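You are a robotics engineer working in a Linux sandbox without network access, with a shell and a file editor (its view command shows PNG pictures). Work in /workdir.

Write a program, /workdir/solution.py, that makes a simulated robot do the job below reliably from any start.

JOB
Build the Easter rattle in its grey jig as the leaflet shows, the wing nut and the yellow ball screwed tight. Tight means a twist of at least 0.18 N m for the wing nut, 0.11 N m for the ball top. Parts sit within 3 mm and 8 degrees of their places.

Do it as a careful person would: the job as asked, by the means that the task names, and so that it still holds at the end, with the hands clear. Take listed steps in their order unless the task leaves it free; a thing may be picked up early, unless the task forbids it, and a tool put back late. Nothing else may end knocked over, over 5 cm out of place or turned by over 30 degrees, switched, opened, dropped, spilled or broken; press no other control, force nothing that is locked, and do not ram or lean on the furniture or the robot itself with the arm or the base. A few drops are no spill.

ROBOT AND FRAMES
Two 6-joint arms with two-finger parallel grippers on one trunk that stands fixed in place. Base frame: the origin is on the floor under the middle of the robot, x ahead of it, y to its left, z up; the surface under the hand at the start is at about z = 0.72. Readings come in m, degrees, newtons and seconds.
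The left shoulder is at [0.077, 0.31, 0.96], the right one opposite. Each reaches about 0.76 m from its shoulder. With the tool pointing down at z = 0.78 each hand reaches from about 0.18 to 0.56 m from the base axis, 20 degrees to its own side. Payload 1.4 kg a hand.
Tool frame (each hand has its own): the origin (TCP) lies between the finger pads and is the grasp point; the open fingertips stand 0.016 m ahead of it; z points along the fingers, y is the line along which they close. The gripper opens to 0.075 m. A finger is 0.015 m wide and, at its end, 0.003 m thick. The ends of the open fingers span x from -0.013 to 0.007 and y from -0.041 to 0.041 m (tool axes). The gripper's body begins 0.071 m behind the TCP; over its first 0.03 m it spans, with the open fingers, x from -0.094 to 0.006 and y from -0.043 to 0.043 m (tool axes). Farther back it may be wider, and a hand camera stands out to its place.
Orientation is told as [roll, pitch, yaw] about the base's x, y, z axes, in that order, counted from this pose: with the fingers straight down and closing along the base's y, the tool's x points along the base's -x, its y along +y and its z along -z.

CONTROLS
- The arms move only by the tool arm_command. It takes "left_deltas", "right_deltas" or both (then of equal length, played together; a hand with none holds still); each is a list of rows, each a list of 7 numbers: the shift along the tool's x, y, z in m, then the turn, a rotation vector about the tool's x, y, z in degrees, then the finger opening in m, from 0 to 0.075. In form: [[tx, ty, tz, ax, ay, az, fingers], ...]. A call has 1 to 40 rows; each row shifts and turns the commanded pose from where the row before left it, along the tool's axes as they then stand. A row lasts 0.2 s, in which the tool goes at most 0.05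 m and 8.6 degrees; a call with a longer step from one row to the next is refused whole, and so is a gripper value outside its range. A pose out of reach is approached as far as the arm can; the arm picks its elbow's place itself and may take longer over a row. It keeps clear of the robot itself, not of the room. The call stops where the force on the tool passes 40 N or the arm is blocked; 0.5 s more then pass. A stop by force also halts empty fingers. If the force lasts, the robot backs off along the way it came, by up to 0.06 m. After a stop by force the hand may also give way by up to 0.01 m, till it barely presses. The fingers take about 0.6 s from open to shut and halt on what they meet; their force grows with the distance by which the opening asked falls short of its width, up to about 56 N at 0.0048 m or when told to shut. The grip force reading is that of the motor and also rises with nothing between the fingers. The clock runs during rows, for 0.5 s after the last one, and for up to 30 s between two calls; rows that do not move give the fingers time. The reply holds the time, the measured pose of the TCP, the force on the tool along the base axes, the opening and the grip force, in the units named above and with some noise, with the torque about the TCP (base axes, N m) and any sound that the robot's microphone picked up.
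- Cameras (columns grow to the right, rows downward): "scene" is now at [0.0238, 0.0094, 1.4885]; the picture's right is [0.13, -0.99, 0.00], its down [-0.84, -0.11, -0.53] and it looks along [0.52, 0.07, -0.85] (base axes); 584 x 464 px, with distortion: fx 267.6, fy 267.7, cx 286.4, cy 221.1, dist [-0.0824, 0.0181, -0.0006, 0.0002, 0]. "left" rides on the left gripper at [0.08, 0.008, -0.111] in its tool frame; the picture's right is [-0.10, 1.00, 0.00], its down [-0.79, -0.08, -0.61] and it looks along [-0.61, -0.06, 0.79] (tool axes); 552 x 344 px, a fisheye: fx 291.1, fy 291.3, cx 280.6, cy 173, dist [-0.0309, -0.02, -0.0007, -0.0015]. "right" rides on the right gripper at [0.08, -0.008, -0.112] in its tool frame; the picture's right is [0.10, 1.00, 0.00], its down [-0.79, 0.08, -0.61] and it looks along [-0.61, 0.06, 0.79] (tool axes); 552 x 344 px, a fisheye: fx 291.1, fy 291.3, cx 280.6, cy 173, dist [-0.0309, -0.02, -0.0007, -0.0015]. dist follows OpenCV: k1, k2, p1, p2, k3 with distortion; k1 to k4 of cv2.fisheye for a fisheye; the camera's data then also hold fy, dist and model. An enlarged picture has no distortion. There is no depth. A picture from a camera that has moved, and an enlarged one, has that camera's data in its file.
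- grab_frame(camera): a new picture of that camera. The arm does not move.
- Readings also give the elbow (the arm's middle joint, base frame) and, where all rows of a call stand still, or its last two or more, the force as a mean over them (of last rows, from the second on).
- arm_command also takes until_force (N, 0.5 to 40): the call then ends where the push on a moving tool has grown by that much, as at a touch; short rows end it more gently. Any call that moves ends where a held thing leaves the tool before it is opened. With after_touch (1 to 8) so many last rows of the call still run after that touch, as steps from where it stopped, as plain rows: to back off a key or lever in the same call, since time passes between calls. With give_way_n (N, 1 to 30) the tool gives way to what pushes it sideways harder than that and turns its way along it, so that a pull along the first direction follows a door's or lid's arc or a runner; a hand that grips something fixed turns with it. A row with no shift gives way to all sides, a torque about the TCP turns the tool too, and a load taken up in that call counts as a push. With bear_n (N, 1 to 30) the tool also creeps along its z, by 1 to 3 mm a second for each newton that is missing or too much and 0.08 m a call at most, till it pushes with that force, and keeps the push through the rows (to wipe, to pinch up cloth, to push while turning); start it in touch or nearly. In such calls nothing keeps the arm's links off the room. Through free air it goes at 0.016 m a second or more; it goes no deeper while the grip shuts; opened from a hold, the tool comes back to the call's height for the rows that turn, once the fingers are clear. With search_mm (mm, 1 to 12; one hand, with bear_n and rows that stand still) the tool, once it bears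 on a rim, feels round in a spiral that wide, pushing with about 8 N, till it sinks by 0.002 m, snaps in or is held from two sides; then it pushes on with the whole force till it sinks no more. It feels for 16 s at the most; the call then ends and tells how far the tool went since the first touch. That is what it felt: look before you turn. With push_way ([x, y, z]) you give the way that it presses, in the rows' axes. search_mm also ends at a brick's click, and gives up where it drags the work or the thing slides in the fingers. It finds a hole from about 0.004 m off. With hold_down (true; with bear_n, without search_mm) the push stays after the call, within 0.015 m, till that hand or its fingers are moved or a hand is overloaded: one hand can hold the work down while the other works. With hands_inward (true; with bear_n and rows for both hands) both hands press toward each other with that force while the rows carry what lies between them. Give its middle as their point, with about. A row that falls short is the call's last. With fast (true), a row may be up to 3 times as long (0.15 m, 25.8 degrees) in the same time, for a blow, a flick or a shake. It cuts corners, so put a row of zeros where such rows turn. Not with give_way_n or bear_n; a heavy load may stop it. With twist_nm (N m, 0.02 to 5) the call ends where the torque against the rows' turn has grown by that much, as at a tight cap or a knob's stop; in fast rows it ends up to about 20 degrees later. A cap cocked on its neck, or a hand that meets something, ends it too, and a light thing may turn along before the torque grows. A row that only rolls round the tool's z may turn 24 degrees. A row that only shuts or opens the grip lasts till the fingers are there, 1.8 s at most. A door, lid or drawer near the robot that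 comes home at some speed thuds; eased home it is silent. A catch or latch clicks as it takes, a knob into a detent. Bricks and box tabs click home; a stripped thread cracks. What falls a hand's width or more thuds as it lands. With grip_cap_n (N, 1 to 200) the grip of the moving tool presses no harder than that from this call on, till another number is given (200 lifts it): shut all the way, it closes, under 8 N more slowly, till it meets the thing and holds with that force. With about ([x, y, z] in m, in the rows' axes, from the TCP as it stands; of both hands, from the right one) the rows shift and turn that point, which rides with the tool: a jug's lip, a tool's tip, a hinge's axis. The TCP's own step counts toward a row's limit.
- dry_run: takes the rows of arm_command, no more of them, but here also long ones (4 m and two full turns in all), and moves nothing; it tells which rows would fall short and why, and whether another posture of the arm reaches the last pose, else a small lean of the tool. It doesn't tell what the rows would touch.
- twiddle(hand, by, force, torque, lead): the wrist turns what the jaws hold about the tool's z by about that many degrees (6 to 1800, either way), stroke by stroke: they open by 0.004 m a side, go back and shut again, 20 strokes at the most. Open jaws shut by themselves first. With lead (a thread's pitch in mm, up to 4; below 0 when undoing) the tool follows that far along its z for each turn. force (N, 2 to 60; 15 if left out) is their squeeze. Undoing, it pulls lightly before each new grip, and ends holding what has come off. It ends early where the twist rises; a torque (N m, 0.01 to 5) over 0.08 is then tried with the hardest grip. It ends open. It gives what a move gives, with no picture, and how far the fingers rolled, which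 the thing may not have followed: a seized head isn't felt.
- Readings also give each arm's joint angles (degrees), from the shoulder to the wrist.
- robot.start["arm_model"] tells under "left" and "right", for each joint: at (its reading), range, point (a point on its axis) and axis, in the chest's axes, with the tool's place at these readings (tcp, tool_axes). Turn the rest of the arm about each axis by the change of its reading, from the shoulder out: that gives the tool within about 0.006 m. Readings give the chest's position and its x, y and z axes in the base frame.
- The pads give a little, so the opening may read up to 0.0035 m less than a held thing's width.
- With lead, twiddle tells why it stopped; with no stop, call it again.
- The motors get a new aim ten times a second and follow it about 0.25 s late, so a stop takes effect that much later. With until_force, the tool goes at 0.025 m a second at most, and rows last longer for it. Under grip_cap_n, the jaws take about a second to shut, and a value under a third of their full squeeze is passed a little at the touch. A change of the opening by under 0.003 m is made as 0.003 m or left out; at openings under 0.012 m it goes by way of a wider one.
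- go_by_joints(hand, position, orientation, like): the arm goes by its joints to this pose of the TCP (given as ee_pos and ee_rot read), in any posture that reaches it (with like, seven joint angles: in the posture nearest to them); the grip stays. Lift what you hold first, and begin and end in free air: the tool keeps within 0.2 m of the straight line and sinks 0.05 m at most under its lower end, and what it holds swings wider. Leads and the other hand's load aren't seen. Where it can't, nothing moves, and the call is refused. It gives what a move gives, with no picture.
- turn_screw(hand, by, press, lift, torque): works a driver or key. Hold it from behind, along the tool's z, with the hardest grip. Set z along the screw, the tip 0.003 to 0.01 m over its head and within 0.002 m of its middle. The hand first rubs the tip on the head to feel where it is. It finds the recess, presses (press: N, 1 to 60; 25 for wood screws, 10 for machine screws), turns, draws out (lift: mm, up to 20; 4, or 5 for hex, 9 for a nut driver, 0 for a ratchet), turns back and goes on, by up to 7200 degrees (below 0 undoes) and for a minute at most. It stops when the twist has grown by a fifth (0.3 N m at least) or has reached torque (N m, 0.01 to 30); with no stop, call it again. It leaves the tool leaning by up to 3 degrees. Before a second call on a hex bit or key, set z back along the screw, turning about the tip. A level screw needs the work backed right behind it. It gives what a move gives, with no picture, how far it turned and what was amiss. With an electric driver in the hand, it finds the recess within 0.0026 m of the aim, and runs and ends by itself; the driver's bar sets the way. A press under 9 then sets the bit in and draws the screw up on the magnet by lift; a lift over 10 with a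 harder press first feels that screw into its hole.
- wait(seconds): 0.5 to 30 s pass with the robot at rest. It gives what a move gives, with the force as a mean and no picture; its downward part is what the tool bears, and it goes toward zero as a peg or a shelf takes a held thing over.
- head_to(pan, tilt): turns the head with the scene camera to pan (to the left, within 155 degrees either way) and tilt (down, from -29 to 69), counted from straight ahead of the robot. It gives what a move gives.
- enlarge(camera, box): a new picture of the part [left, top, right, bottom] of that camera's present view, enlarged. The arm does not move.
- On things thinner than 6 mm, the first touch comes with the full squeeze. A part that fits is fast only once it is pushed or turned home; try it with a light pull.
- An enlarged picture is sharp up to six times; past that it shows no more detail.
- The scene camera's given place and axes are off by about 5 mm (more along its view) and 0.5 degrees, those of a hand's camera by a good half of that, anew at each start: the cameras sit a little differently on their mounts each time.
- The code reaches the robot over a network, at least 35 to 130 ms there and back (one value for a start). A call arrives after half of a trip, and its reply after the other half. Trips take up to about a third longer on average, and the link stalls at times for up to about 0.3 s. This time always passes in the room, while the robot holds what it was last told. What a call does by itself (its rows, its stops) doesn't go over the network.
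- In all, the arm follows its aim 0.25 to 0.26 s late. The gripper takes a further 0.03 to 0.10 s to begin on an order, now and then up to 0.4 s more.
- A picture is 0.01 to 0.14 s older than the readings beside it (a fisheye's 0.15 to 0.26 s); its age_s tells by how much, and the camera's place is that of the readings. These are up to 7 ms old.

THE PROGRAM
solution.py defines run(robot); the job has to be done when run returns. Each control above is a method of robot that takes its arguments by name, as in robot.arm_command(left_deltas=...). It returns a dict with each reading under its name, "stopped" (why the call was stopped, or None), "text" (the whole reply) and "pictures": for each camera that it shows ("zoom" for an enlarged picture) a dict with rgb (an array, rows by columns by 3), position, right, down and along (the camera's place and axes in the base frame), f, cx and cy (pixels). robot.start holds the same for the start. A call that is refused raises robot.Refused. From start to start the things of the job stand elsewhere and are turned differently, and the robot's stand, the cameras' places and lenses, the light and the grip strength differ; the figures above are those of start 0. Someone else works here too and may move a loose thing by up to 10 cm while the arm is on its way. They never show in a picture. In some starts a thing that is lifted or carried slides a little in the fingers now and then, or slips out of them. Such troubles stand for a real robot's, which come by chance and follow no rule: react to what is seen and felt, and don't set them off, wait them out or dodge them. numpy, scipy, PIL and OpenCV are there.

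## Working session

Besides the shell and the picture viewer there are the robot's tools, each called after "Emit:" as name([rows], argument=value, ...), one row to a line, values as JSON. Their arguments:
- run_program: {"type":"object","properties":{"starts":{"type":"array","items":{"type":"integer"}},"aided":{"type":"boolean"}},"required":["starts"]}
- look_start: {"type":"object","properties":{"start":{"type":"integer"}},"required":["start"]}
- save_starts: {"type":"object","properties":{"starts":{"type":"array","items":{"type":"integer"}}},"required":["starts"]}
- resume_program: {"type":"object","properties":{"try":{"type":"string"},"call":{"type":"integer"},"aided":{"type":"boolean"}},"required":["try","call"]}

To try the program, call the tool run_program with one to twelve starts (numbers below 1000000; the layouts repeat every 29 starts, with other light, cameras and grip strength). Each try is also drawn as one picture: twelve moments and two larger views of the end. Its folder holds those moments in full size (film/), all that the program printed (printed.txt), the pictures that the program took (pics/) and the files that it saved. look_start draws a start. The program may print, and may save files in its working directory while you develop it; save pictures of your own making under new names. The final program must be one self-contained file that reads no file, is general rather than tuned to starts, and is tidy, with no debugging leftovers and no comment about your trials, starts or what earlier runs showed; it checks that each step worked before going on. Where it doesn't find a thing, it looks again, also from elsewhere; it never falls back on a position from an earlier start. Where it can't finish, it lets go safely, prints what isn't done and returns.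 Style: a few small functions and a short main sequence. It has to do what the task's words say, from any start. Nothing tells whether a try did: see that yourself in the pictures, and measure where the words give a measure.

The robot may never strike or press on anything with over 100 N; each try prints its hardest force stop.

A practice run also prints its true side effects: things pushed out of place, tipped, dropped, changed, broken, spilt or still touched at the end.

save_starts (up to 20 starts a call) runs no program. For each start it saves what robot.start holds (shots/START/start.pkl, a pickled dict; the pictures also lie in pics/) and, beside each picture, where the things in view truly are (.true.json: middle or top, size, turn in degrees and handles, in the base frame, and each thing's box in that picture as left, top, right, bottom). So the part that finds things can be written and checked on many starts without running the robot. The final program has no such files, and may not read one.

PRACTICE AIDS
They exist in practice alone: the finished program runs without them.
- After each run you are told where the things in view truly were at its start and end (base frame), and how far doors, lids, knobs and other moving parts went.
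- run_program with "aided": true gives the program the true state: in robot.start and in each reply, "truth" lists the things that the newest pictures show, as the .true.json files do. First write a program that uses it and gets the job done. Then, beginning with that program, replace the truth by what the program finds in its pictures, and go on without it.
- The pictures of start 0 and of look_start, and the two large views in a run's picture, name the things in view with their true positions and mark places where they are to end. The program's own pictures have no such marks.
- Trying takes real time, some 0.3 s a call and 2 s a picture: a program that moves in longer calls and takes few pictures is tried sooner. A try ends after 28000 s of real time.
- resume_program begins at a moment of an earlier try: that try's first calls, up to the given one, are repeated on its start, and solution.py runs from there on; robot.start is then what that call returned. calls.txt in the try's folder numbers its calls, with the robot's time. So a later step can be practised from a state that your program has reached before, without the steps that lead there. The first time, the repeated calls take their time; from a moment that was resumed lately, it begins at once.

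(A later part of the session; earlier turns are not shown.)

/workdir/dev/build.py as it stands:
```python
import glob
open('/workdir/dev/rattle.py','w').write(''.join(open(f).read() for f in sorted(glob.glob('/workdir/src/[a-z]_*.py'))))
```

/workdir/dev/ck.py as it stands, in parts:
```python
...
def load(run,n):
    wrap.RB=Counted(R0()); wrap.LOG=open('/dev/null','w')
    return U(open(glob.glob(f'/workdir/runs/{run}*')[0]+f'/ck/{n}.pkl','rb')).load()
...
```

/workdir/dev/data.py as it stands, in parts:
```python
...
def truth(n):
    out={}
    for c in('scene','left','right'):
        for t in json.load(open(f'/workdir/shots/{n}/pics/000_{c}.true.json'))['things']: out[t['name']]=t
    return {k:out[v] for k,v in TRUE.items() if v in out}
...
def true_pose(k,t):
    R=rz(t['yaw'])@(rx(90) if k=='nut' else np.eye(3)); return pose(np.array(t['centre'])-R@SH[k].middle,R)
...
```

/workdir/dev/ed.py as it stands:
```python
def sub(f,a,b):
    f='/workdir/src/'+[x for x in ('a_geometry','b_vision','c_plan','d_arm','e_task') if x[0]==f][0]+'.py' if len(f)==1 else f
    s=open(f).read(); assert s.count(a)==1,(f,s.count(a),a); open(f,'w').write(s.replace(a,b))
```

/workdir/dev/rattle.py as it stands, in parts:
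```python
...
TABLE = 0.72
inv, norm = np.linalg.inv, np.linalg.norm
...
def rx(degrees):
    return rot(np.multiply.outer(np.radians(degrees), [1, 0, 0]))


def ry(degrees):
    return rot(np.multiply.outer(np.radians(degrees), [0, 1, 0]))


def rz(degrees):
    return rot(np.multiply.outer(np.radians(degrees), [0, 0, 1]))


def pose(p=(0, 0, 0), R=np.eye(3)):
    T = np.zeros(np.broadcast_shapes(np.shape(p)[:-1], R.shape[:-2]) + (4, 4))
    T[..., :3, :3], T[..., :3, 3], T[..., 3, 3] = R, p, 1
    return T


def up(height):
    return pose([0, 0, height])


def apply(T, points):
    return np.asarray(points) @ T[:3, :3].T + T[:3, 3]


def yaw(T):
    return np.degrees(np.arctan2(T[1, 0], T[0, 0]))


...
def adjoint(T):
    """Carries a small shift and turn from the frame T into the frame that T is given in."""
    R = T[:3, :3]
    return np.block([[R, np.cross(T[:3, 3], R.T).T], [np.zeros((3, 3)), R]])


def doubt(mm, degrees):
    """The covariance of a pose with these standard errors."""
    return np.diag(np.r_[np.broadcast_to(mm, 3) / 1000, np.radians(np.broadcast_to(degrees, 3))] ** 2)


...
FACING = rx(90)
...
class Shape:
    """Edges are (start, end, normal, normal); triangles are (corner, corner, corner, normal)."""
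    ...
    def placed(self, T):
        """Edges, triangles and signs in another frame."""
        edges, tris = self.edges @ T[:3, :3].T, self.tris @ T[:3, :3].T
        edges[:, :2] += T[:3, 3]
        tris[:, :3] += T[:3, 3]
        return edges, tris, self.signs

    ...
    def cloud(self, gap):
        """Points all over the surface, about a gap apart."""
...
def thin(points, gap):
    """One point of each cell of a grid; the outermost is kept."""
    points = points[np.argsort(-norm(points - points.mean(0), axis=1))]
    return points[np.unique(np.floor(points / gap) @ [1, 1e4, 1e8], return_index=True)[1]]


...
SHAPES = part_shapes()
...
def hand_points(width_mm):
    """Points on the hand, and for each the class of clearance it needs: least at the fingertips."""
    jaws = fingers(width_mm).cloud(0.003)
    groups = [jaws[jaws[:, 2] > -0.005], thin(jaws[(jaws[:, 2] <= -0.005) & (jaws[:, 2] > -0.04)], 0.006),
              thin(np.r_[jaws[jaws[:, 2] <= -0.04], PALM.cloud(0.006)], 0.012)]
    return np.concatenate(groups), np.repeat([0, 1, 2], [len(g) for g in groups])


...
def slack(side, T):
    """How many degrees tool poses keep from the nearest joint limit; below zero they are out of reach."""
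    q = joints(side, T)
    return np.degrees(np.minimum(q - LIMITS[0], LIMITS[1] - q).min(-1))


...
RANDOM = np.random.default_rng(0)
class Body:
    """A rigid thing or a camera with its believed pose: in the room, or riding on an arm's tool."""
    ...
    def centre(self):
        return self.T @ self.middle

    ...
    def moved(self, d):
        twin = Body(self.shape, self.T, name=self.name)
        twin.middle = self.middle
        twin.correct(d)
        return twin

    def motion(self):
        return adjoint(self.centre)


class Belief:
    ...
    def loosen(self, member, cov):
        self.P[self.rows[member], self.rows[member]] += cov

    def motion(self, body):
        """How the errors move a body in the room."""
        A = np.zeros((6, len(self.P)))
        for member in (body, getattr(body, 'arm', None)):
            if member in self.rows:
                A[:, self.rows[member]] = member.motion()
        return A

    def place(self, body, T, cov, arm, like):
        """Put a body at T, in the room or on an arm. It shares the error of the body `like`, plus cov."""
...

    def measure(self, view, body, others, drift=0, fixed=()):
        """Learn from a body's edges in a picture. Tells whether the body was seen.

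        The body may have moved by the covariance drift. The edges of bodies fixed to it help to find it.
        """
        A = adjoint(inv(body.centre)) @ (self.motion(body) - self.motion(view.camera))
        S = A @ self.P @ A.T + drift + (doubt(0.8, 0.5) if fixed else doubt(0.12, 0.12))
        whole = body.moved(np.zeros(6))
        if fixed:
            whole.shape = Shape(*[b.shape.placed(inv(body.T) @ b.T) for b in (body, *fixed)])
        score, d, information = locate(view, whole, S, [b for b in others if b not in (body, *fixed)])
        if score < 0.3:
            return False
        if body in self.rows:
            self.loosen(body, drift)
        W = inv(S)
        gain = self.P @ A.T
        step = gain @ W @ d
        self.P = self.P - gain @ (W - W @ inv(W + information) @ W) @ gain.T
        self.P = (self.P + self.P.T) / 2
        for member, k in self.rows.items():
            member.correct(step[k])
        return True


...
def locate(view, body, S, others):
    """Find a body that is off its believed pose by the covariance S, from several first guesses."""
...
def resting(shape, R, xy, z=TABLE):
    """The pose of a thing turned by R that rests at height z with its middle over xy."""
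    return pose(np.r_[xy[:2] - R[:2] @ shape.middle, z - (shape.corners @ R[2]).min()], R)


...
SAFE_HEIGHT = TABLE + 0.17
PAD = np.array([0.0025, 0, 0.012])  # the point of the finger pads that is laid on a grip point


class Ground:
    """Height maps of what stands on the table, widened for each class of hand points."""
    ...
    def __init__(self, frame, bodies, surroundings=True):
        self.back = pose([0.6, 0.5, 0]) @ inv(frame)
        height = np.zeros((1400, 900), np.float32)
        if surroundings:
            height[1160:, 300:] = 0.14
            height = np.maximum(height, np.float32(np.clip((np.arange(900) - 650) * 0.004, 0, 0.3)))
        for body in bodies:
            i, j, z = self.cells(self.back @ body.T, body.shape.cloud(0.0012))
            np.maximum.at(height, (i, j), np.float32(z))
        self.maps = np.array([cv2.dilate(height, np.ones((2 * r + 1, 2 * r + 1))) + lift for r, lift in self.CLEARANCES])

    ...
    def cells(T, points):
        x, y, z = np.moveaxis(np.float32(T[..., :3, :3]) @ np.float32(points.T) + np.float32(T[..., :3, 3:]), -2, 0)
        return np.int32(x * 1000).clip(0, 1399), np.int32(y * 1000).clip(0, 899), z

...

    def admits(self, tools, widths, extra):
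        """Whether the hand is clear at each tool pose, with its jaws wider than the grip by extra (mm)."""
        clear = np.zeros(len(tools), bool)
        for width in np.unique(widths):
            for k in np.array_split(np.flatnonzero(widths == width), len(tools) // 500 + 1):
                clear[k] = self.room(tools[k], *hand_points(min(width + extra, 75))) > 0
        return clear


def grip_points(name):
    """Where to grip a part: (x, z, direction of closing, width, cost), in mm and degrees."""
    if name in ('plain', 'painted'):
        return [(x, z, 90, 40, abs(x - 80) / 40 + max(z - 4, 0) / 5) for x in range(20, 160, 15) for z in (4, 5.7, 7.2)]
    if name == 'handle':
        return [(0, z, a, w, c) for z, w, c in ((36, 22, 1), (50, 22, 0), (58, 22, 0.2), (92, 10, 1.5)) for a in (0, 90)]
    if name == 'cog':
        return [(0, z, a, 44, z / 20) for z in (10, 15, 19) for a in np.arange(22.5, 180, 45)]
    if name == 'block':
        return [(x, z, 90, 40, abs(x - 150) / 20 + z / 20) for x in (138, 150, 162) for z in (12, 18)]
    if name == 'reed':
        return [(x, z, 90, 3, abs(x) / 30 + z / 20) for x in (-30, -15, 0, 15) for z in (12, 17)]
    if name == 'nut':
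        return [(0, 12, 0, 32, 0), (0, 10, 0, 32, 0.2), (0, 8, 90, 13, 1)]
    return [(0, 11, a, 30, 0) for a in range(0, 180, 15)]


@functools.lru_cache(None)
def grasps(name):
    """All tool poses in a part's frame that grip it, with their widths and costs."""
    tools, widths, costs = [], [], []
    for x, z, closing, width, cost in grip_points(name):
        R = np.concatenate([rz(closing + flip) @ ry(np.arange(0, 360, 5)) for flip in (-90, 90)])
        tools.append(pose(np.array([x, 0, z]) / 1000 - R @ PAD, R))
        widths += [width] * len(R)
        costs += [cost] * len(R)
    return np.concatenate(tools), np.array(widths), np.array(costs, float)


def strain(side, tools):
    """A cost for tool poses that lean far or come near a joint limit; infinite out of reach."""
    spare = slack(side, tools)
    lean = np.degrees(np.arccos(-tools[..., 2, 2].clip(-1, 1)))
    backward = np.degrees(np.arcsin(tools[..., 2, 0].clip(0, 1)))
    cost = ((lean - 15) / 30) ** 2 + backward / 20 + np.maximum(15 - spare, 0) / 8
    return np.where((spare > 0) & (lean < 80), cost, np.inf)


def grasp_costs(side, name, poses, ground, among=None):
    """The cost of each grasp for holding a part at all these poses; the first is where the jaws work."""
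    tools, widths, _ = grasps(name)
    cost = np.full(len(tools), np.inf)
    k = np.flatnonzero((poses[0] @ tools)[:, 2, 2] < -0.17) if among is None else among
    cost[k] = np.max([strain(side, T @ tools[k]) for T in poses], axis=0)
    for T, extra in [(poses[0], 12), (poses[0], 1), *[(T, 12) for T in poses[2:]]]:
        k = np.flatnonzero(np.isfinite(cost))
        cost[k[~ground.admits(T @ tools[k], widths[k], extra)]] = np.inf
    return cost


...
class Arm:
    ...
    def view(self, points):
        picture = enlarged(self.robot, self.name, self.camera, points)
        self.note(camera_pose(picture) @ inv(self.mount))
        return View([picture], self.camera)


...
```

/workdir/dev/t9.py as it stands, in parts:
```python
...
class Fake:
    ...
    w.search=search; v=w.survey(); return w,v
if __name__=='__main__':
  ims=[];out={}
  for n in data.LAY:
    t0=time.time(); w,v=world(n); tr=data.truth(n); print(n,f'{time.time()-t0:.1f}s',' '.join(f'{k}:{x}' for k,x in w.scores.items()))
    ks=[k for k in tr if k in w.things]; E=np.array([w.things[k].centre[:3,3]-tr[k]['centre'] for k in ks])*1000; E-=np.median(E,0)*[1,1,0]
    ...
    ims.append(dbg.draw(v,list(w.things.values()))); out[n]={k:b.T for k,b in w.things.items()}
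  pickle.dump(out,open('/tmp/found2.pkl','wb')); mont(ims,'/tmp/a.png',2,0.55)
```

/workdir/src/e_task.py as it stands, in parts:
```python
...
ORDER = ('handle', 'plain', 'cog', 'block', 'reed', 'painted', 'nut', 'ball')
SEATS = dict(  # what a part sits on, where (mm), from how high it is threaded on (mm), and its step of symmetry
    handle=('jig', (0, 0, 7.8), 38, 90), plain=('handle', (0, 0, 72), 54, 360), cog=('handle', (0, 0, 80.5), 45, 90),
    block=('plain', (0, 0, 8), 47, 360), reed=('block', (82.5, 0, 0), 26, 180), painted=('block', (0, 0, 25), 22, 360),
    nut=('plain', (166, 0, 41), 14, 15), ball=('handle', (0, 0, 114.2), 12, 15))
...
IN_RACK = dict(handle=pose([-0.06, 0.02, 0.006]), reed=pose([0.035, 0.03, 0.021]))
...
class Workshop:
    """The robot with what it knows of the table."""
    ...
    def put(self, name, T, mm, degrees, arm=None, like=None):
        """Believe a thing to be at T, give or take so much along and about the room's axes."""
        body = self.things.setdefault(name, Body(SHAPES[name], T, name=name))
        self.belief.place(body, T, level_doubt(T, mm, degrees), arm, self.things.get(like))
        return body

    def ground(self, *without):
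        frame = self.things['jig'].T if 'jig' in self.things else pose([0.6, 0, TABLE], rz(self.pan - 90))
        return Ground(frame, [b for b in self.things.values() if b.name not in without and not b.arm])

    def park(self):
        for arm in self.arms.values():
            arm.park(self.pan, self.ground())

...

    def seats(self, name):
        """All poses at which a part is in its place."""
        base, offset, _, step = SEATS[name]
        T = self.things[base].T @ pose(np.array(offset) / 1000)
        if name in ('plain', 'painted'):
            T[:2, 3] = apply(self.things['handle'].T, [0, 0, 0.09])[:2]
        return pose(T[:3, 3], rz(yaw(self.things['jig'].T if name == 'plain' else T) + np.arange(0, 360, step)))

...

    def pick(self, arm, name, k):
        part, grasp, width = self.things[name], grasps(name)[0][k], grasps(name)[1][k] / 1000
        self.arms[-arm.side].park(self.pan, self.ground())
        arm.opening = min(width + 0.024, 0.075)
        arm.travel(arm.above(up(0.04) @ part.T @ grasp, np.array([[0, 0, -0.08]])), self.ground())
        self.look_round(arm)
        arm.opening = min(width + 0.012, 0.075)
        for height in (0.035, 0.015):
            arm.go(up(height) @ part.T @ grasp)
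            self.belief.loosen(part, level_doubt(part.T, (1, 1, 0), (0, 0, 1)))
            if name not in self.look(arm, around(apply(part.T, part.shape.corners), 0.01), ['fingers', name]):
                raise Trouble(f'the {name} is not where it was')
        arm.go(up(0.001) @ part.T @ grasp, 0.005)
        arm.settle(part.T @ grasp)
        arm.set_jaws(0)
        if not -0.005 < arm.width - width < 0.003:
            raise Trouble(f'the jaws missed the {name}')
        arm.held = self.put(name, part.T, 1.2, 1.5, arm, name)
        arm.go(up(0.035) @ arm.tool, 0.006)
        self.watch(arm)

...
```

```bash
cd /workdir/dev; cp -r ../src /tmp/src_bak4; cat > /tmp/e.py <<'EOF'
from ed import sub
# ---- vision: several drift hypotheses
sub('b','''    def measure(self, view, body, others, drift=0, fixed=()):
        """Learn from a body's edges in a picture. Tells whether the body was seen.

        The body may have moved by the covariance drift. The edges of bodies fixed to it help to find it.
        """
        A = adjoint(inv(body.centre)) @ (self.motion(body) - self.motion(view.camera))
        S = A @ self.P @ A.T + drift + (doubt(0.8, 0.5) if fixed else doubt(0.12, 0.12))
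        whole = body.moved(np.zeros(6))
        if fixed:
            whole.shape = Shape(*[b.shape.placed(inv(body.T) @ b.T) for b in (body, *fixed)])
        score, d, information = locate(view, whole, S, [b for b in others if b not in (body, *fixed)])
        if score < 0.3:
            return False
        if body in self.rows:
            self.loosen(body, drift)
        W = inv(S)
''','''    def measure(self, view, body, others, drifts=(0,), fixed=()):
        """Learn from a body's edges in a picture. Tells whether the body was seen.

        The body may have moved by the first covariance in drifts, or by a later one if that fits clearly better.
        The edges of bodies fixed to it help to find it.
        """
        A = adjoint(inv(body.centre)) @ (self.motion(body) - self.motion(view.camera))
        S = A @ self.P @ A.T + (doubt(0.8, 0.5) if fixed else doubt(0.12, 0.12))
        whole = body.moved(np.zeros(6))
        if fixed:
            whole.shape = Shape(*[b.shape.placed(inv(body.T) @ b.T) for b in (body, *fixed)])
        fits = [locate(view, whole, S + drift, [b for b in others if b not in (body, *fixed)]) for drift in drifts]
        best = np.argmax([fit[0] - 0.07 * k for k, fit in enumerate(fits)])
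        score, d, information = fits[best]
        NOTE(body, fits, best)
        if score < 0.3:
            return False
        if body in self.rows:
            self.loosen(body, drifts[best])
        W = inv(S + drifts[best])
''')
# ---- planning
sub('c','''        self.maps = np.array([cv2.dilate(height''','''        self.taken = height > 0
        self.maps = np.array([cv2.dilate(height''')
sub('c','''    def admits(self, tools''','''    def elbow_room(self, T, points):
        """How far points that ride with the poses T keep from all things, the table's edges and the jig's shadow."""
        free = np.uint8(~self.taken)
        free[:185] = free[:, :280] = free[480:870, 500:] = 0
        return cv2.distanceTransform(free, cv2.DIST_L2, 3)[self.cells(self.back @ T, points)[:2]].min(-1) / 1000

    def admits(self, tools''')
s=open('/workdir/src/c_plan.py').read()
i=s.index('def grip_points('); j=s.index('def strain(')
s=s[:i]+'''def grip_points(name):
    """Where to grip a part: (x, z, direction of closing or None for along z, width, cost), in mm and degrees."""
    faces = [(x, z, 90, 40, abs(x - 80) / 40 + max(z - 4, 0) / 5) for x in range(20, 160, 15) for z in (4, 5.7, 7.2)]
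    return dict(
        handle=[(0, z, a, w, c) for z, w, c in ((36, 22, 1), (50, 22, 0), (58, 22, 0.2), (92, 10, 1.5)) for a in (0, 90)],
        plain=faces + [(166, 36, a, 6, MAKESHIFT) for a in range(0, 180, 15)],
        cog=[(0, z, a, 44, z / 20) for z in (10, 15, 19) for a in np.arange(22.5, 180, 45)],
        block=[(x, z, 90, 40, abs(x - 150) / 20 + z / 20) for x in (138, 150, 162) for z in (12, 18)]
        + [(150, z, 0, 60, MAKESHIFT) for z in (12, 18)],
        reed=[(x, z, 90, 3, abs(x) / 30 + z / 20) for x in (-45, -30, -15, 0, 15) for z in (12, 17)],
        painted=faces,
        nut=[(0, 12, 0, 32, 0), (0, 10, 0, 32, 0.2), (0, 8, 90, 13, 1), (0, 8, None, 15, MAKESHIFT)],
        ball=[(0, z, a, 30, z / 10 - 1.1) for z in (11, 16) for a in range(0, 180, 15)])[name]


@functools.lru_cache(None)
def grasps(name):
    """All tool poses in a part's frame that grip it, with their widths and costs."""
    tools, widths, costs = [], [], []
    for x, z, closing, width, cost in grip_points(name):
        across = FACING if closing is None else rz(closing - 90)
        R = np.concatenate([across @ ry(np.arange(0, 360, 5)) @ flip for flip in rz([0, 180])])
        tools.append(pose(np.array([x, 0, z]) / 1000 - R @ PAD, R))
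        widths += [width] * len(R)
        costs += [cost] * len(R)
    tools, widths = np.concatenate(tools), np.array(widths)
    clear = np.array([clear_of_itself(name, T, width) for T, width in zip(tools, widths)])
    return tools[clear], widths[clear], np.array(costs, float)[clear]


def clear_of_itself(name, tool, width):
    """Whether a grasp keeps the hand off the rest of the part."""
    x, y, z = apply(inv(tool), SHAPES[name].cloud(0.002)).T * 1000
    in_palm = (z < -55) & (x < 13) & (x > -102) & (abs(y) < 50)
    in_finger = (abs(y) > width / 2 + 2.5) & (abs(y) < width / 2 + 30) & (z < 17) & (x < 8) & (x > z - 23)
    return not (in_palm | in_finger | (norm([x - 87, y, z + 120], axis=0) < 30)).any()


'''+s[j:]
i=s.index('    for T, extra in [(poses[0], 12)')
s=s[:i]+'''    checks = [(poses[0], 6, np.inf), (poses[0], 1, np.inf), *[(T, 16, np.inf) for T in poses[2:]], (poses[0], 12, 1.5)]
    for T, extra, penalty in checks:
        k = np.flatnonzero(np.isfinite(cost))
        cost[k[~ground.admits(T @ tools[k], widths[k], extra)]] += penalty
    return cost


def stopovers(name, jig, ground):
    """Free poses on the table at which a part can be set down, and their costs."""
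    shape, count = SHAPES[name], 8000
    leans = [0, 10, -10, 20, -20, 90] if name == 'nut' else [0]
    lean = RANDOM.integers(len(leans), size=count)
    rests = np.array([resting(shape, R, np.zeros(2), 0) for R in rx(leans)])
    places = RANDOM.uniform([-0.4, -0.21, 0], [0.54, 0.1, 0], (count, 3))
    spots = jig @ pose(places, rz(RANDOM.uniform(0, 360, count))) @ rests[lean]
    room = ground.elbow_room(spots, thin(shape.cloud(0.002), 0.012))
    keep = np.flatnonzero(room > 0.012)[:1500]
    return spots[keep], 3 * np.exp(-room[keep] / 0.03) + abs(np.sin(np.radians(2 * np.array(leans))))[lean[keep]]


def best_stopover(name, jig, ground, fetch, deliver):
    """The cheapest (cost, side, grasp, pose) for setting a part down between a grasp of fetch and one of deliver."""
    tools, widths, _ = grasps(name)
    spots, total = stopovers(name, jig, ground)
    bare, ups = Ground(jig, [], surroundings=False), (inv(jig) @ spots)[:, 2].round(4)

    def options(costs):
        """For each spot the best cost, side and grasp."""
        best = np.tile([np.inf, 0, 0], (len(spots), 1))
        for upward, (side, cost) in itertools.product(np.unique(ups, axis=0), costs.items()):
            rows, k = np.flatnonzero((ups == upward).all(1)), np.flatnonzero(np.isfinite(cost))
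            k = k[(spots[rows[0]] @ tools[k])[:, 2, 2] < -0.17]
            k = k[bare.admits(spots[rows[0]] @ tools[k], widths[k], 12)]
            k = k[np.argsort(cost[k] + 2 * RANDOM.random(len(k)))[:25]]
            if len(k):
                at = spots[rows, None] @ tools[k]
                sums = cost[k] + np.maximum(strain(side, at), strain(side, up(0.04) @ at))
                found = np.c_[sums.min(1), np.full(len(rows), side), k[sums.argmin(1)]]
                best[rows] = np.where(found[:, :1] < best[rows, :1], found, best[rows])
        return best

    first, second = options(fetch), options(deliver)
    total = total + first[:, 0] + np.minimum(second[:, 0], 30)
    for n in np.argsort(total)[:np.isfinite(total).sum()]:
        k = np.int32([first[n, 2], second[n, 2]] if np.isfinite(second[n, 0]) else [first[n, 2]])
        if ground.admits(spots[n] @ tools[k], widths[k], 14).all():
            return total[n], int(first[n, 1]), k[0], spots[n]
    return np.inf, 0, 0, None
'''
s=s.replace("laid on a grip point\n","laid on a grip point\nMAKESHIFT = 4  # the cost of a grip that is good for carrying a part, but not for fitting it\n")
open('/workdir/src/c_plan.py','w').write(s)

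s=open('/workdir/src/e_task.py').read()
i=s.index('    def ground(self'); j=s.index('    def park(self')
s=s[:i]+'''    def ground(self, *without, fitted=()):
        """The table without some things, and with the parts that are going to be fitted."""
        frame = self.things['jig'].T if 'jig' in self.things else pose([0.6, 0, TABLE], rz(self.pan - 90))
        bodies = [b for b in self.things.values() if b.name not in without and not b.arm]
        return Ground(frame, bodies + [Body(SHAPES[n], self.place_of(n)) for n in fitted])

'''+s[j:]
i=s.index('    def seats(self'); j=s.index('    def pick(self')
s=s[:i]+'''    def place_of(self, name):
        """Where the jig or a part of the rattle is, or is going to be."""
        return self.things[name].T if name in ('jig', *self.done) else self.seats(name)[0]

    def seats(self, name):
        """All poses at which a part is in its place."""
        base, offset, _, step = SEATS[name]
        T = self.place_of(base) @ pose(np.array(offset) / 1000)
        if name in ('plain', 'painted'):
            T[:2, 3] = apply(self.place_of('handle'), [0, 0, 0.09])[:2]
        return pose(T[:3, 3], rz(yaw(self.things['jig'].T if name == 'plain' else T) + np.arange(0, 360, step)))

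    # ------------------------------------------------------------ moving parts

    def fetching(self, name, ground):
        """For each arm, the cost of each grasp for lifting a part from where it lies."""
        T = self.things[name].T
        return {side: grasps(name)[2] + grasp_costs(side, name, [T, up(0.04) @ T], ground) for side in self.arms}

    def hemmed_in(self):
        """Later parts that the growing rattle would put out of reach."""
        for k, name in enumerate(ORDER):
            if k > len(self.done) and name in self.things and abs((inv(self.things['jig'].T) @ self.things[name].centre)[0, 3] - 0.08) < 0.3:
                now, then = (min(map(np.min, self.fetching(name, ground).values()))
                             for ground in (self.ground(name), self.ground(*ORDER[:k + 1], fitted=ORDER[:k])))
                if then > now + 2 and then > 4:
                    yield name

    def plan(self, name, fetch=None):
        """Choose (arm, grasp, pose to take the part to, whether that is its seat), or nothing."""
        earlier, own = ORDER[:ORDER.index(name)], grasps(name)[2]
        direct = fetch is None and len(earlier) == len(self.done)
        fetch = fetch or self.fetching(name, self.ground(name))
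        seats, entry = self.seats(name), up(SEATS[name][2] / 1000 + 0.006)
        ground, sure = self.ground(name, *earlier, fitted=earlier), np.flatnonzero(own < MAKESHIFT)
        at_seat = {s: np.array([grasp_costs(s, name, [G, entry @ G], ground, sure) for G in seats]) for s in self.arms}
        cost, side = min(((fetch[s] + at_seat[s]).min() if direct else np.inf, s) for s in fetch)
        if cost > (10 if name in IN_RACK else 6):
            deliver = {s: own + at_seat[s].min(0) for s in self.arms}
            other, first, k, spot = best_stopover(name, self.things['jig'].T, self.ground(name, fitted=earlier), fetch, deliver)
            if other < cost:
                return self.arms[first], k, spot, False
        if np.isfinite(cost):
            seat, k = np.unravel_index((fetch[side] + at_seat[side]).argmin(), at_seat[side].shape)
            return self.arms[side], k, seats[seat], True

'''+s[j:]
s+='''

def NOTE(*a):
    pass
'''
open('/workdir/src/e_task.py','w').write(s)
EOF
PYTHONPATH=. python /tmp/e.py && python build.py && cat > t10.py <<'EOF'
import time,pickle,sys
from rattle import *
import rattle as r, data
from t9 import Fake
np.set_printoptions(precision=2,suppress=True,linewidth=200)
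F=pickle.load(open('/tmp/found2.pkl','rb'))
def world(n):
    rb=Fake(n); w=Workshop(rb)
    for k,T in F[n].items(): w.put(k,T,1,1)
    tr=data.truth(n)
    if 'nut' not in w.things: w.put('nut',data.true_pose('nut',tr['nut']),1,1)
    b=w.things['plain']; b.local[:3,3]+=np.array(tr['plain']['centre'])-b.centre[:3,3]
    return w
def desc(side,T):
    return f"lean {np.degrees(np.arccos(-T[2,2])):.0f} xz {T[2,0]:.1f} sl {slack(side,T):.0f}"
def play(w,verbose=True):
    hops=0
    for _ in range(20):
        if len(w.done)==8: return hops
        t0=time.time(); nxt=ORDER[len(w.done)]
        for name in [*w.hemmed_in(),nxt]:
            p=w.plan(name)
            if p: break
        if not p: print('  ',name,'TROUBLE'); w.put(name,w.seats(name)[0],1,1); w.done.append(name); hops+=100; continue
        arm,k,T,seat=p
        G=grasps(name)[0][k]; P=w.things[name].T
        worst=min(slack(arm.side,P@G),slack(arm.side,T@G))
        if verbose and (not seat or worst<6 or verbose>1): print(f'   {name:8s}{arm.name:6s}',(apply(G,PAD)*1000).round(0),grasps(name)[1][k],'| pick',desc(arm.side,P@G),'| put',desc(arm.side,T@G),'SEAT' if seat else (inv(w.things['jig'].T)@T)[:2,3],'' if name==nxt else 'EARLY',f'{time.time()-t0:.1f}s')
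        w.put(name,T,1,1)
        if seat: w.done.append(name)
        else: hops+=1
    print('   LOOP',nxt); return 1000
if __name__=='__main__':
  for n in (map(int,sys.argv[1:]) if len(sys.argv)>1 else data.LAY):
    w=world(n); print('layout',n,w.things['jig'].T[:2,3]); play(w)
EOF
time python t10.py
```

```text
layout 1 [0.51 0.23]
   plain   left   [166.   0.  36.] 6 | pick lean 23 xz -0.3 sl 32 | put lean 40 xz -0.6 sl 26 [-0.12 -0.09]  1.1s
layout 2 [0.52 0.08]
   nut     left   [ 0.  0. 12.] 32 | pick lean 15 xz -0.3 sl 27 | put lean 15 xz -0.3 sl 47 [ 0.04 -0.11]  0.3s
layout 3 [0.58 0.16]
   plain   left   [95.  0.  7.] 40 | pick lean 34 xz -0.4 sl 29 | put lean 25 xz -0.4 sl 57 [-0.04 -0.14]  0.4s
   block   right  [150.   0.  12.] 40 | pick lean 20 xz -0.3 sl 22 | put lean 20 xz -0.3 sl 21 [0.38 0.17]  0.3s
   reed    right  [ 0.  0. 17.] 3 | pick lean 15 xz -0.3 sl 40 | put lean 15 xz -0.3 sl 37 [ 0.18 -0.13]  0.3s
   painted left   [80.  0.  6.] 40 | pick lean 5 xz -0.1 sl 34 | put lean 5 xz -0.1 sl 15 [ 0.04 -0.16]  0.2s
   nut     right  [ 0.  0. 12.] 32 | pick lean 50 xz -0.8 sl 19 | put lean 40 xz 0.6 sl 2 SEAT  0.2s
layout 4 [0.52 0.12]
   block   left   [150.   0.  12.] 40 | pick lean 25 xz -0.4 sl 18 | put lean 25 xz -0.4 sl 60 [-0.   -0.13] EARLY 0.4s
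   painted left   [65.  0.  4.] 40 | pick lean 5 xz 0.1 sl 29 | put lean 5 xz 0.1 sl 0 SEAT  0.2s
layout 5 [0.52 0.23]
   plain   left   [166.   0.  36.] 6 | pick lean 25 xz -0.4 sl 20 | put lean 30 xz -0.5 sl 19 [ 0.24 -0.12]  0.4s
   block   left   [150.   0.  12.] 40 | pick lean 0 xz 0.0 sl 50 | put lean 0 xz 0.0 sl 1 SEAT  0.2s
layout 6 [0.51 0.12]
   plain   left   [80.  0.  4.] 40 | pick lean 28 xz -0.5 sl 5 | put lean 25 xz -0.4 sl 29 SEAT  0.3s
   block   left   [150.   0.  12.] 40 | pick lean 15 xz -0.3 sl 56 | put lean 15 xz -0.3 sl 28 [ 0.01 -0.02]  0.3s
   nut     left   [0. 0. 8.] 15 | pick lean 50 xz -0.8 sl 1 | put lean 50 xz -0.8 sl 39 [ 0.1 -0.1]  0.3s
layout 7 [0.51 0.13]
   painted left   [80.  0.  4.] 40 | pick lean 10 xz 0.2 sl 41 | put lean 10 xz 0.2 sl 0 SEAT  0.2s
layout 8 [0.56 0.22]
   ball    left   [ 0.  0. 11.] 30 | pick lean 35 xz -0.6 sl 18 | put lean 35 xz -0.6 sl 50 [ 0.16 -0.13] EARLY 0.8s
layout 9 [0.51 0.08]
   nut     left   [ 0.  0. 12.] 32 | pick lean 45 xz -0.7 sl 41 | put lean 25 xz 0.4 sl 31 [-0.27 -0.15] EARLY 0.5s
   plain   left   [80.  0.  6.] 40 | pick lean 10 xz -0.2 sl 23 | put lean 10 xz -0.2 sl 37 [-0.14 -0.07]  0.3s
   block   right  [150.   0.  12.] 40 | pick lean 0 xz -0.0 sl 32 | put lean 0 xz -0.0 sl 1 SEAT  0.1s
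layout 10 [0.52 0.06]
   plain   left   [166.   0.  36.] 6 | pick lean 12 xz -0.1 sl 28 | put lean 30 xz -0.5 sl 36 [-0.14 -0.16]  0.4s
   block   right  [138.   0.  12.] 40 | pick lean 0 xz 0.0 sl 44 | put lean 0 xz -0.0 sl 0 SEAT  0.2s
   nut     left   [ 0.  0. 12.] 32 | pick lean 40 xz -0.6 sl 51 | put lean 30 xz 0.5 sl 38 [-0.02 -0.11]  0.3s
layout 12 [0.51 0.12]
   plain   left   [166.   0.  36.] 6 | pick lean 25 xz -0.4 sl 22 | put lean 30 xz -0.5 sl 56 [-0.13 -0.07]  0.4s
   block   left   [150.   0.  12.] 40 | pick lean 35 xz -0.6 sl 3 | put lean 35 xz -0.6 sl 27 SEAT  0.2s
   painted left   [50.  0.  4.] 40 | pick lean 5 xz 0.1 sl 21 | put lean 5 xz 0.1 sl 1 SEAT  0.2s
layout 13 [ 0.59 -0.21]
   plain   right  [35.  0.  7.] 40 | pick lean 39 xz -0.6 sl 17 | put lean 45 xz -0.7 sl 14 [ 0.32 -0.01]  0.4s
   plain   right  [80.  0.  6.] 40 | pick lean 10 xz -0.2 sl 6 | put lean 10 xz -0.2 sl 27 SEAT  0.4s
   nut TROUBLE
real	0m38.739s
user	0m37.806s
sys	0m1.575s
```

```bash
cd /workdir/dev; python - <<'EOF'
from ed import sub
sub('c',"np.maximum(15 - spare, 0) / 8","np.maximum(20 - spare, 0) ** 2 / 80")
EOF
python build.py; cat > t11.py <<'EOF'
from t10 import *
def diag(w,name):
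    J=inv(w.things['jig'].T); T=w.things[name].T; g=w.ground(name)
    print(name,'centre jig',apply(J,w.things[name].centre[:3,3])*1000,'base',w.things[name].centre[:3,3],'yaw',round(yaw(J@T)),'tilt',np.degrees(np.arccos(T[2,2])).round())
    c=apply(T,thin(SHAPES[name].cloud(.002),.004))
    for o,b in w.things.items():
        if o==name: continue
        d=norm(c[:,None]-apply(b.T,thin(b.shape.cloud(.002),.004))[None],axis=2).min()
        if d<0.05: print('    near',o,round(d*1000))
    tools,widths,own=grasps(name)
    for s in (1,-1):
      c=np.maximum(strain(s,T@tools),strain(s,up(.04)@T@tools))
      for wd in np.unique(widths):
        k=np.flatnonzero(np.isfinite(c)&(widths==wd))
        if not len(k): continue
        R=[]
        for i in k:
            r=[]
            for ex in (6,1):
                P,C=hand_points(min(widths[i]+ex,75))
                r.append([g.room(T@tools[i],P[C==j],j) for j in range(3)])
            R.append(np.min(r,0))
        R=np.array(R)*1000; i=R.min(1).argmax()
        print('  side',s,'width',wd,len(k),'reach; admitted',(R.min(1)>0).sum(),'best room',R[i].round(1),apply(tools[k[i]],PAD)*1000,desc(s,T@tools[k[i]]))
if __name__=='__main__':
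    for n in (13,6,9): diag(world(n),'nut')
    print(data.truth(13)['nut'],data.truth(13)['cog'],world(13).things['cog'].centre[:3,3])
EOF
python t11.py; python - <<'EOF'
import cv2
a=cv2.imread('/workdir/shots/13/pics/000_scene.png'); print(a.shape)
import glob; print(glob.glob('/workdir/runs/006_start13/film/*')[:3], glob.glob('/workdir/runs/006_start13/pics/*')[:8])
EOF
```

```text
nut centre jig [139.08  53.52   6.95] base [ 0.53 -0.35  0.73] yaw -120 tilt 90.0
    near jig 2
  side -1 width 15 39 reach; admitted 0 best room [-4.7 15.4 -6. ] [0. 0. 8.] lean 5 xz 0.1 sl 25
  side -1 width 32 30 reach; admitted 0 best room [ -5.4  14.8 -29.5] [ 0.  0. 10.] lean 0 xz -0.0 sl 20
nut centre jig [120.   116.22   6.96] base [0.63 0.   0.73] yaw 15 tilt 90.0
  side 1 width 15 6 reach; admitted 1 best room [ 0.3 12.4  9.2] [0. 0. 8.] lean 50 xz -0.8 sl 1
  side 1 width 32 12 reach; admitted 0 best room [  0.3  12.4 -76.5] [ 0.  0. 12.] lean 50 xz -0.8 sl 16
  side -1 width 32 16 reach; admitted 0 best room [  0.3  15.2 -50.6] [ 0.  0. 12.] lean 40 xz -0.6 sl 19
nut centre jig [ 33.04 119.81   6.82] base [0.63 0.05 0.73] yaw -36 tilt 90.0
  side 1 width 32 20 reach; admitted 2 best room [ 0.1 12.2  0.4] [ 0.  0. 12.] lean 50 xz -0.8 sl 46
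  side -1 width 15 6 reach; admitted 0 best room [  0.1  12.3 -76.5] [0. 0. 8.] lean 50 xz -0.8 sl 17
{'name': 'wing nut', 'centre': [0.527, -0.35, 0.727], 'size': [0.033, 0.014, 0.018], 'yaw': 104.0, 'tilt': 90, 'foot_top_z': [0.72, 0.734], 'box': [223, 186, 233, 199]} {'name': 'cog wheel', 'centre': [0.493, -0.161, 0.732], 'size': [0.042, 0.042, 0.024], 'yaw': -151.0, 'tilt': 0, 'foot_top_z': [0.72, 0.744], 'box': [333, 176, 348, 205]} [ 0.49 -0.17  0.73]
(464, 584, 3)
['/workdir/runs/006_start13/film/04_5s.png', '/workdir/runs/006_start13/film/05_5s.png', '/workdir/runs/006_start13/film/03_5s.png'] ['/workdir/runs/006_start13/pics/012_zoom.json', '/workdir/runs/006_start13/pics/004_zoom.png', '/workdir/runs/006_start13/pics/008_zoom.png', '/workdir/runs/006_start13/pics/000_scene.png', '/workdir/runs/006_start13/pics/005_zoom.png', '/workdir/runs/006_start13/pics/000_left.json', '/workdir/runs/006_start13/pics/000_left.png', '/workdir/runs/006_start13/pics/015_zoom.json']
```

```bash
cd /workdir/dev; python - <<'EOF'
from t10 import *
for n in data.LAY:
    w=world(n); J=inv(w.things['jig'].T)
    cl={k:apply(b.T,thin(b.shape.cloud(.002),.004))[:,:2] for k,b in w.things.items()}
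    def gap(k): return min(norm(cl[k][:,None]-cl[o][None],axis=2).min() for o in cl if o!=k)
    print(n,w.things['jig'].T[:2,3],' '.join(f"{k}({(J@w.things[k].centre)[0,3]*1000:.0f},{(J@w.things[k].centre)[1,3]*1000:.0f})"+(f"g{gap(k)*1000:.0f}" if k in('cog','block','nut','ball') else '') for k in ('cog','block','nut','ball','rack','plain','painted')))
EOF
```

```text
1 [0.51 0.23] cog(-75,-189)g73 block(-116,59)g41 nut(50,-123)g67 ball(349,20)g46 rack(390,-89) plain(-348,-35) painted(-269,-175)
2 [0.52 0.08] cog(-23,-180)g59 block(120,-166)g53 nut(-149,-182)g50 ball(128,102)g47 rack(317,-149) plain(-144,62) painted(-132,-86)
3 [0.58 0.16] cog(202,-113)g29 block(305,11)g40 nut(-114,-166)g103 ball(96,-132)g71 rack(364,-116) plain(-325,30) painted(-318,-100)
4 [0.52 0.12] cog(-113,107)g22 block(-41,95)g21 nut(-51,-135)g75 ball(55,-134)g75 rack(345,-72) plain(-236,8) painted(-297,-59)
5 [0.52 0.23] cog(147,115)g53 block(-49,-131)g60 nut(-180,-170)g77 ball(177,-144)g89 rack(360,-34) plain(-211,46) painted(-316,-37)
6 [0.51 0.12] cog(-82,-82)g29 block(48,-139)g63 nut(120,116)g65 ball(-48,-190)g63 rack(387,-38) plain(-133,38) painted(-230,-160)
7 [0.51 0.13] cog(122,-136)g29 block(-151,-32)g27 nut(-91,-177)g102 ball(210,71)g16 rack(284,-138) plain(-262,33) painted(-301,-128)
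8 [0.56 0.22] cog(-135,-44)g58 block(-48,-151)g30 nut(20,-126)g30 ball(80,101)g46 rack(357,-93) plain(-267,-28) painted(-288,-172)
9 [0.51 0.08] cog(-133,-168)g122 block(57,-124)g54 nut(33,120)g65 ball(-98,41)g29 rack(366,-132) plain(-310,51) painted(-247,-21)
10 [0.52 0.06] cog(-93,-97)g47 block(164,-131)g53 nut(-47,88)g33 ball(80,-94)g39 rack(387,-12) plain(-355,43) painted(-281,-81)
12 [0.51 0.12] cog(86,-86)g25 block(-185,-190)g63 nut(-38,-143)g87 ball(253,96)g58 rack(317,-86) plain(14,85) painted(-284,-35)
13 [ 0.59 -0.21] cog(35,-103)g41 block(239,78)g16 nut(139,54)g1 ball(167,-156)g101 rack(392,-77) plain(-158,26) painted(-192,-87)
```

```bash
cd /workdir/dev; cat > /tmp/e.py <<'EOF'
s=open('/workdir/src/c_plan.py').read()
i=s.index('def grip_points('); j=s.index('def clear_of_itself(')
s=s[:i]+'''def grip_points(name):
    """Where to grip a part: (x and z in mm, a turn that takes x to the direction of closing, cost)."""
    faces = [(x, z, rz(90), abs(x - 80) / 40 + max(z - 4, 0) / 5) for x in range(20, 160, 15) for z in (4, 5.7, 7.2)]
    all_round = rz(np.arange(0, 180, 15))
    return dict(
        handle=[(0, z, R, cost) for z, cost in ((36, 1), (50, 0), (58, 0.2), (92, 1.5)) for R in rz([0, 90])],
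        plain=faces + [(166, 36, R, MAKESHIFT) for R in all_round],
        cog=[(0, z, R, z / 20) for z in (10, 15, 19) for R in rz(np.arange(22.5, 180, 45))],
        block=[(x, z, rz(90), abs(x - 150) / 20 + z / 20) for x in (138, 150, 162) for z in (12, 18)]
        + [(150, z, rz(0), MAKESHIFT) for z in (12, 18)],
        reed=[(x, z, rz(90), abs(x) / 30 + z / 20) for x in (-45, -30, -15, 0, 15) for z in (12, 17)],
        painted=faces,
        nut=[(0, 12, rz(0), 0), (0, 10, rz(0), 0.2), (0, 8, rz(90), 1)] + [(0, 8, R, MAKESHIFT) for R in ry(np.arange(30, 160, 15))],
        ball=[(0, z, R, z / 10 - 1.1) for z in (11, 16) for R in all_round])[name]


@functools.lru_cache(None)
def grasps(name):
    """All tool poses in a part's frame that grip it, with their widths in mm and their costs."""
    tools, widths, costs = [], [], []
    for x, z, turn, cost in grip_points(name):
        frame = pose([x / 1000, 0, z / 1000], turn)
        near = apply(inv(frame), SHAPES[name].cloud(0.001))
        span = near[norm(near[:, 1:], axis=1) < 0.005, 0]
        middle, width = apply(frame, [(span.min() + span.max()) / 2, 0, 0]), round(np.ptp(span) * 1000)
        R = np.concatenate([turn @ rz(-90) @ ry(np.arange(0, 360, 5)) @ flip for flip in rz([0, 180])])
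        clear = [T for T in pose(middle - R @ PAD, R) if clear_of_itself(name, T, width)]
        tools, widths, costs = tools + clear, widths + [width] * len(clear), costs + [cost] * len(clear)
    return np.array(tools), np.array(widths), np.array(costs, float)


'''+s[j:]
open('/workdir/src/c_plan.py','w').write(s)
EOF
python /tmp/e.py; python build.py; cat > t16.py <<'EOF'
"""random layouts for the planner"""
from t10 import *
def rand_world(seed):
    g=np.random.default_rng(seed); n=g.choice([1,2,3,4,5,6,7,8,9,10,12,13]); w=world(n); J0=w.things['jig'].T.copy()
    J=pose([g.choice([.515,.515,.515,.565]),g.uniform(.07,.22),TABLE],rz(-90)) if n!=13 else J0
    for k in ('cog','block','nut','ball'): del w.things[k]
    for k,b in list(w.things.items()): w.put(k,J@inv(J0)@b.T,1,1)
    pts=lambda b: apply(b.T,thin(b.shape.cloud(.002),.004))[:,:2]
    for k in ('cog','block','nut','ball'):
        while True:
            T=resting(SHAPES[k],rz(g.uniform(0,360))@(FACING if k=='nut' else np.eye(3)),apply(J,[g.uniform(-.19,.35),g.uniform(-.19,.12),0]))
            c=pts(Body(SHAPES[k],T))
            if norm(c[:,None]-np.concatenate([pts(b) for b in w.things.values()])[None],axis=2).min()>0.016: break
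        w.put(k,T,1,1)
    return w
if __name__=='__main__':
    import t11
    print({k:(len(grasps(k)[0]),np.unique(grasps(k)[1])) for k in ORDER})
    H=[]
    for seed in range(int(sys.argv[1]),int(sys.argv[2])):
        w=rand_world(seed); P={k:((inv(w.things['jig'].T)@b.centre)[:2,3]*1000).round() for k,b in w.things.items()}
        h=play(w,False); H.append(h)
        if h>=100: print('seed',seed,w.things['jig'].T[:2,3],{k:P[k] for k in ('plain','cog','block','nut','ball')})
    print(H)
EOF
(python t16.py 0 30 > /tmp/o1 2>&1 &) ; python t16.py 30 60; sleep 5; cat /tmp/o1
```

```text
{'handle': (952, array([10, 22])), 'plain': (3685, array([ 6, 40])), 'cog': (1728, array([44])), 'block': (1152, array([40, 60])), 'reed': (1223, array([3])), 'painted': (3036, array([40])), 'nut': (1296, array([13, 24, 27, 30, 31])), 'ball': (3456, array([30]))}
   nut TROUBLE
seed 31 [0.56 0.08] {'plain': array([-262.,   33.]), 'cog': array([-162., -135.]), 'block': array([-180.,   71.]), 'nut': array([167., 118.]), 'ball': array([-113.,   25.])}
   cog TROUBLE
seed 38 [0.52 0.11] {'plain': array([-325.,   30.]), 'cog': array([153.,  99.]), 'block': array([  72., -148.]), 'nut': array([-72.,  68.]), 'ball': array([-119.,   -9.])}
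   cog TROUBLE
seed 46 [0.56 0.08] {'plain': array([-262.,   33.]), 'cog': array([146., 100.]), 'block': array([345., -36.]), 'nut': array([-167., -110.]), 'ball': array([  60., -149.])}
   block TROUBLE
seed 55 [ 0.59 -0.21] {'plain': array([-158.,   26.]), 'cog': array([ 135., -177.]), 'block': array([-146.,  111.]), 'nut': array([ 84., 114.]), 'ball': array([226., -86.])}
[2, 102, 1, 2, 1, 2, 3, 0, 101, 2, 0, 3, 2, 2, 2, 2, 102, 1, 1, 2, 4, 4, 4, 3, 0, 102, 2, 1, 0, 3]
{'handle': (952, array([10, 22])), 'plain': (3685, array([ 6, 40])), 'cog': (1728, array([44])), 'block': (1152, array([40, 60])), 'reed': (1223, array([3])), 'painted': (3036, array([40])), 'nut': (1296, array([13, 24, 27, 30, 31])), 'ball': (3456, array([30]))}
   cog TROUBLE
seed 4 [0.56 0.15] {'plain': array([-310.,   51.]), 'cog': array([104.,  90.]), 'block': array([ 10., 110.]), 'nut': array([-94.,  -1.]), 'ball': array([319.,  16.])}
   nut TROUBLE
seed 9 [0.57 0.11] {'plain': array([-133.,   38.]), 'cog': array([275.,  95.]), 'block': array([234., -92.]), 'nut': array([109.,  96.]), 'ball': array([-122.,  108.])}
[2, 0, 3, 2, 103, 3, 1, 1, 2, 103, 5, 2, 0, 4, 0, 2, 1, 3, 2, 2, 3, 2, 2, 2, 1, 2, 4, 2, 3, 3]
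```

```bash
cd /workdir/dev; python t10.py | cut -c1-140
```

```text
layout 1 [0.51 0.23]
   plain   left   [166.  -0.  36.] 6 | pick lean 23 xz -0.3 sl 32 | put lean 40 xz -0.6 sl 26 [-0.12 -0.09]  1.4s
layout 2 [0.52 0.08]
   ball    right  [ 0.  0. 16.] 30 | pick lean 35 xz -0.6 sl 22 | put lean 35 xz -0.6 sl 59 [ 0.04 -0.11] EARLY 1.2s
   nut     left   [ 0.  0. 12.] 31 | pick lean 15 xz -0.3 sl 27 | put lean 15 xz -0.3 sl 24 [-0.32  0.04]  0.3s
layout 3 [0.58 0.16]
   plain   left   [95.  0.  7.] 40 | pick lean 34 xz -0.4 sl 29 | put lean 25 xz -0.4 sl 50 [-0.02 -0.14]  0.4s
   block   right  [150.  -0.  12.] 40 | pick lean 20 xz -0.3 sl 22 | put lean 20 xz -0.3 sl 27 [0.33 0.15]  0.3s
   reed    right  [ 0.  0. 17.] 3 | pick lean 15 xz -0.3 sl 40 | put lean 15 xz -0.3 sl 53 [ 0.2  -0.17]  0.3s
   painted left   [80.  0.  6.] 40 | pick lean 10 xz -0.2 sl 40 | put lean 10 xz -0.2 sl 16 [-0.03 -0.09]  0.3s
   nut     left   [ 0.  0. 12.] 31 | pick lean 45 xz -0.7 sl 29 | put lean 25 xz 0.4 sl 27 [-0.17 -0.13]  0.3s
layout 4 [0.52 0.12]
   block   left   [150.  -0.  12.] 40 | pick lean 30 xz -0.5 sl 30 | put lean 30 xz -0.5 sl 63 [ 0.01 -0.17] EARLY 0.4s
   painted left   [50.  0.  4.] 40 | pick lean 5 xz 0.1 sl 26 | put lean 5 xz 0.1 sl 2 SEAT  0.2s
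layout 5 [0.52 0.23]
   plain   left   [166.   0.  36.] 6 | pick lean 16 xz -0.3 sl 25 | put lean 20 xz -0.3 sl 40 [-0.12 -0.16]  0.4s
   block   left   [150.  -0.  12.] 40 | pick lean 5 xz 0.1 sl 43 | put lean 5 xz 0.1 sl 2 SEAT  0.2s
layout 6 [0.51 0.12]
   block   left   [150.  -0.  12.] 40 | pick lean 10 xz -0.2 sl 56 | put lean 10 xz -0.2 sl 56 [0.07 0.02]  0.3s
   nut     right  [-2.  0.  9.] 30 | pick lean 40 xz -0.6 sl 14 | put lean 40 xz -0.6 sl 47 [ 0.13 -0.11]  0.3s
layout 7 [0.51 0.13]
   painted left   [20.  0.  6.] 40 | pick lean 5 xz 0.1 sl 38 | put lean 5 xz 0.1 sl 6 SEAT  0.2s
layout 8 [0.56 0.22]
   ball    left   [-0.  0. 11.] 30 | pick lean 35 xz -0.6 sl 18 | put lean 35 xz -0.6 sl 51 [ 0.14 -0.13] EARLY 0.8s
   nut     left   [ 0.  0. 12.] 31 | pick lean 45 xz -0.7 sl 40 | put lean 25 xz 0.4 sl 18 [-0.11 -0.13]  0.3s
layout 9 [0.51 0.08]
   nut     left   [ 0.  0. 12.] 31 | pick lean 45 xz -0.7 sl 41 | put lean 25 xz 0.4 sl 34 [-0.28 -0.15] EARLY 0.5s
   plain   left   [80.  0.  6.] 40 | pick lean 10 xz -0.2 sl 23 | put lean 10 xz -0.2 sl 16 [-0.21 -0.09]  0.3s
   block   right  [150.  -0.  12.] 40 | pick lean 10 xz 0.2 sl 24 | put lean 10 xz 0.2 sl 4 SEAT  0.1s
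layout 10 [0.52 0.06]
   plain   left   [166.   0.  36.] 6 | pick lean 12 xz -0.1 sl 28 | put lean 30 xz -0.5 sl 28 [-0.11 -0.17]  0.3s
   block   left   [150.  -0.  12.] 40 | pick lean 15 xz -0.3 sl 29 | put lean 15 xz -0.3 sl 50 [-0.19 -0.12]  0.3s
   nut     left   [ 0.  0. 12.] 31 | pick lean 40 xz -0.6 sl 51 | put lean 30 xz 0.5 sl 26 [-0.11 -0.12]  0.3s
layout 12 [0.51 0.12]
   plain   left   [166.   0.  36.] 6 | pick lean 25 xz -0.4 sl 29 | put lean 30 xz -0.5 sl 53 [-0.15 -0.11]  0.4s
   block   left   [150.  -0.  12.] 40 | pick lean 35 xz -0.6 sl 3 | put lean 35 xz -0.6 sl 27 SEAT  0.2s
   painted left   [80.  0.  6.] 40 | pick lean 10 xz -0.2 sl 46 | put lean 10 xz -0.2 sl 20 [-0.3  -0.16]  0.3s
layout 13 [ 0.59 -0.21]
   plain   right  [35.  0.  7.] 40 | pick lean 39 xz -0.6 sl 17 | put lean 45 xz -0.7 sl 8 [0.34 0.04]  0.4s
   nut     right  [1. 0. 9.] 24 | pick lean 0 xz 0.0 sl 23 | put lean 0 xz 0.0 sl 36 [ 0.02 -0.14]  0.3s
```

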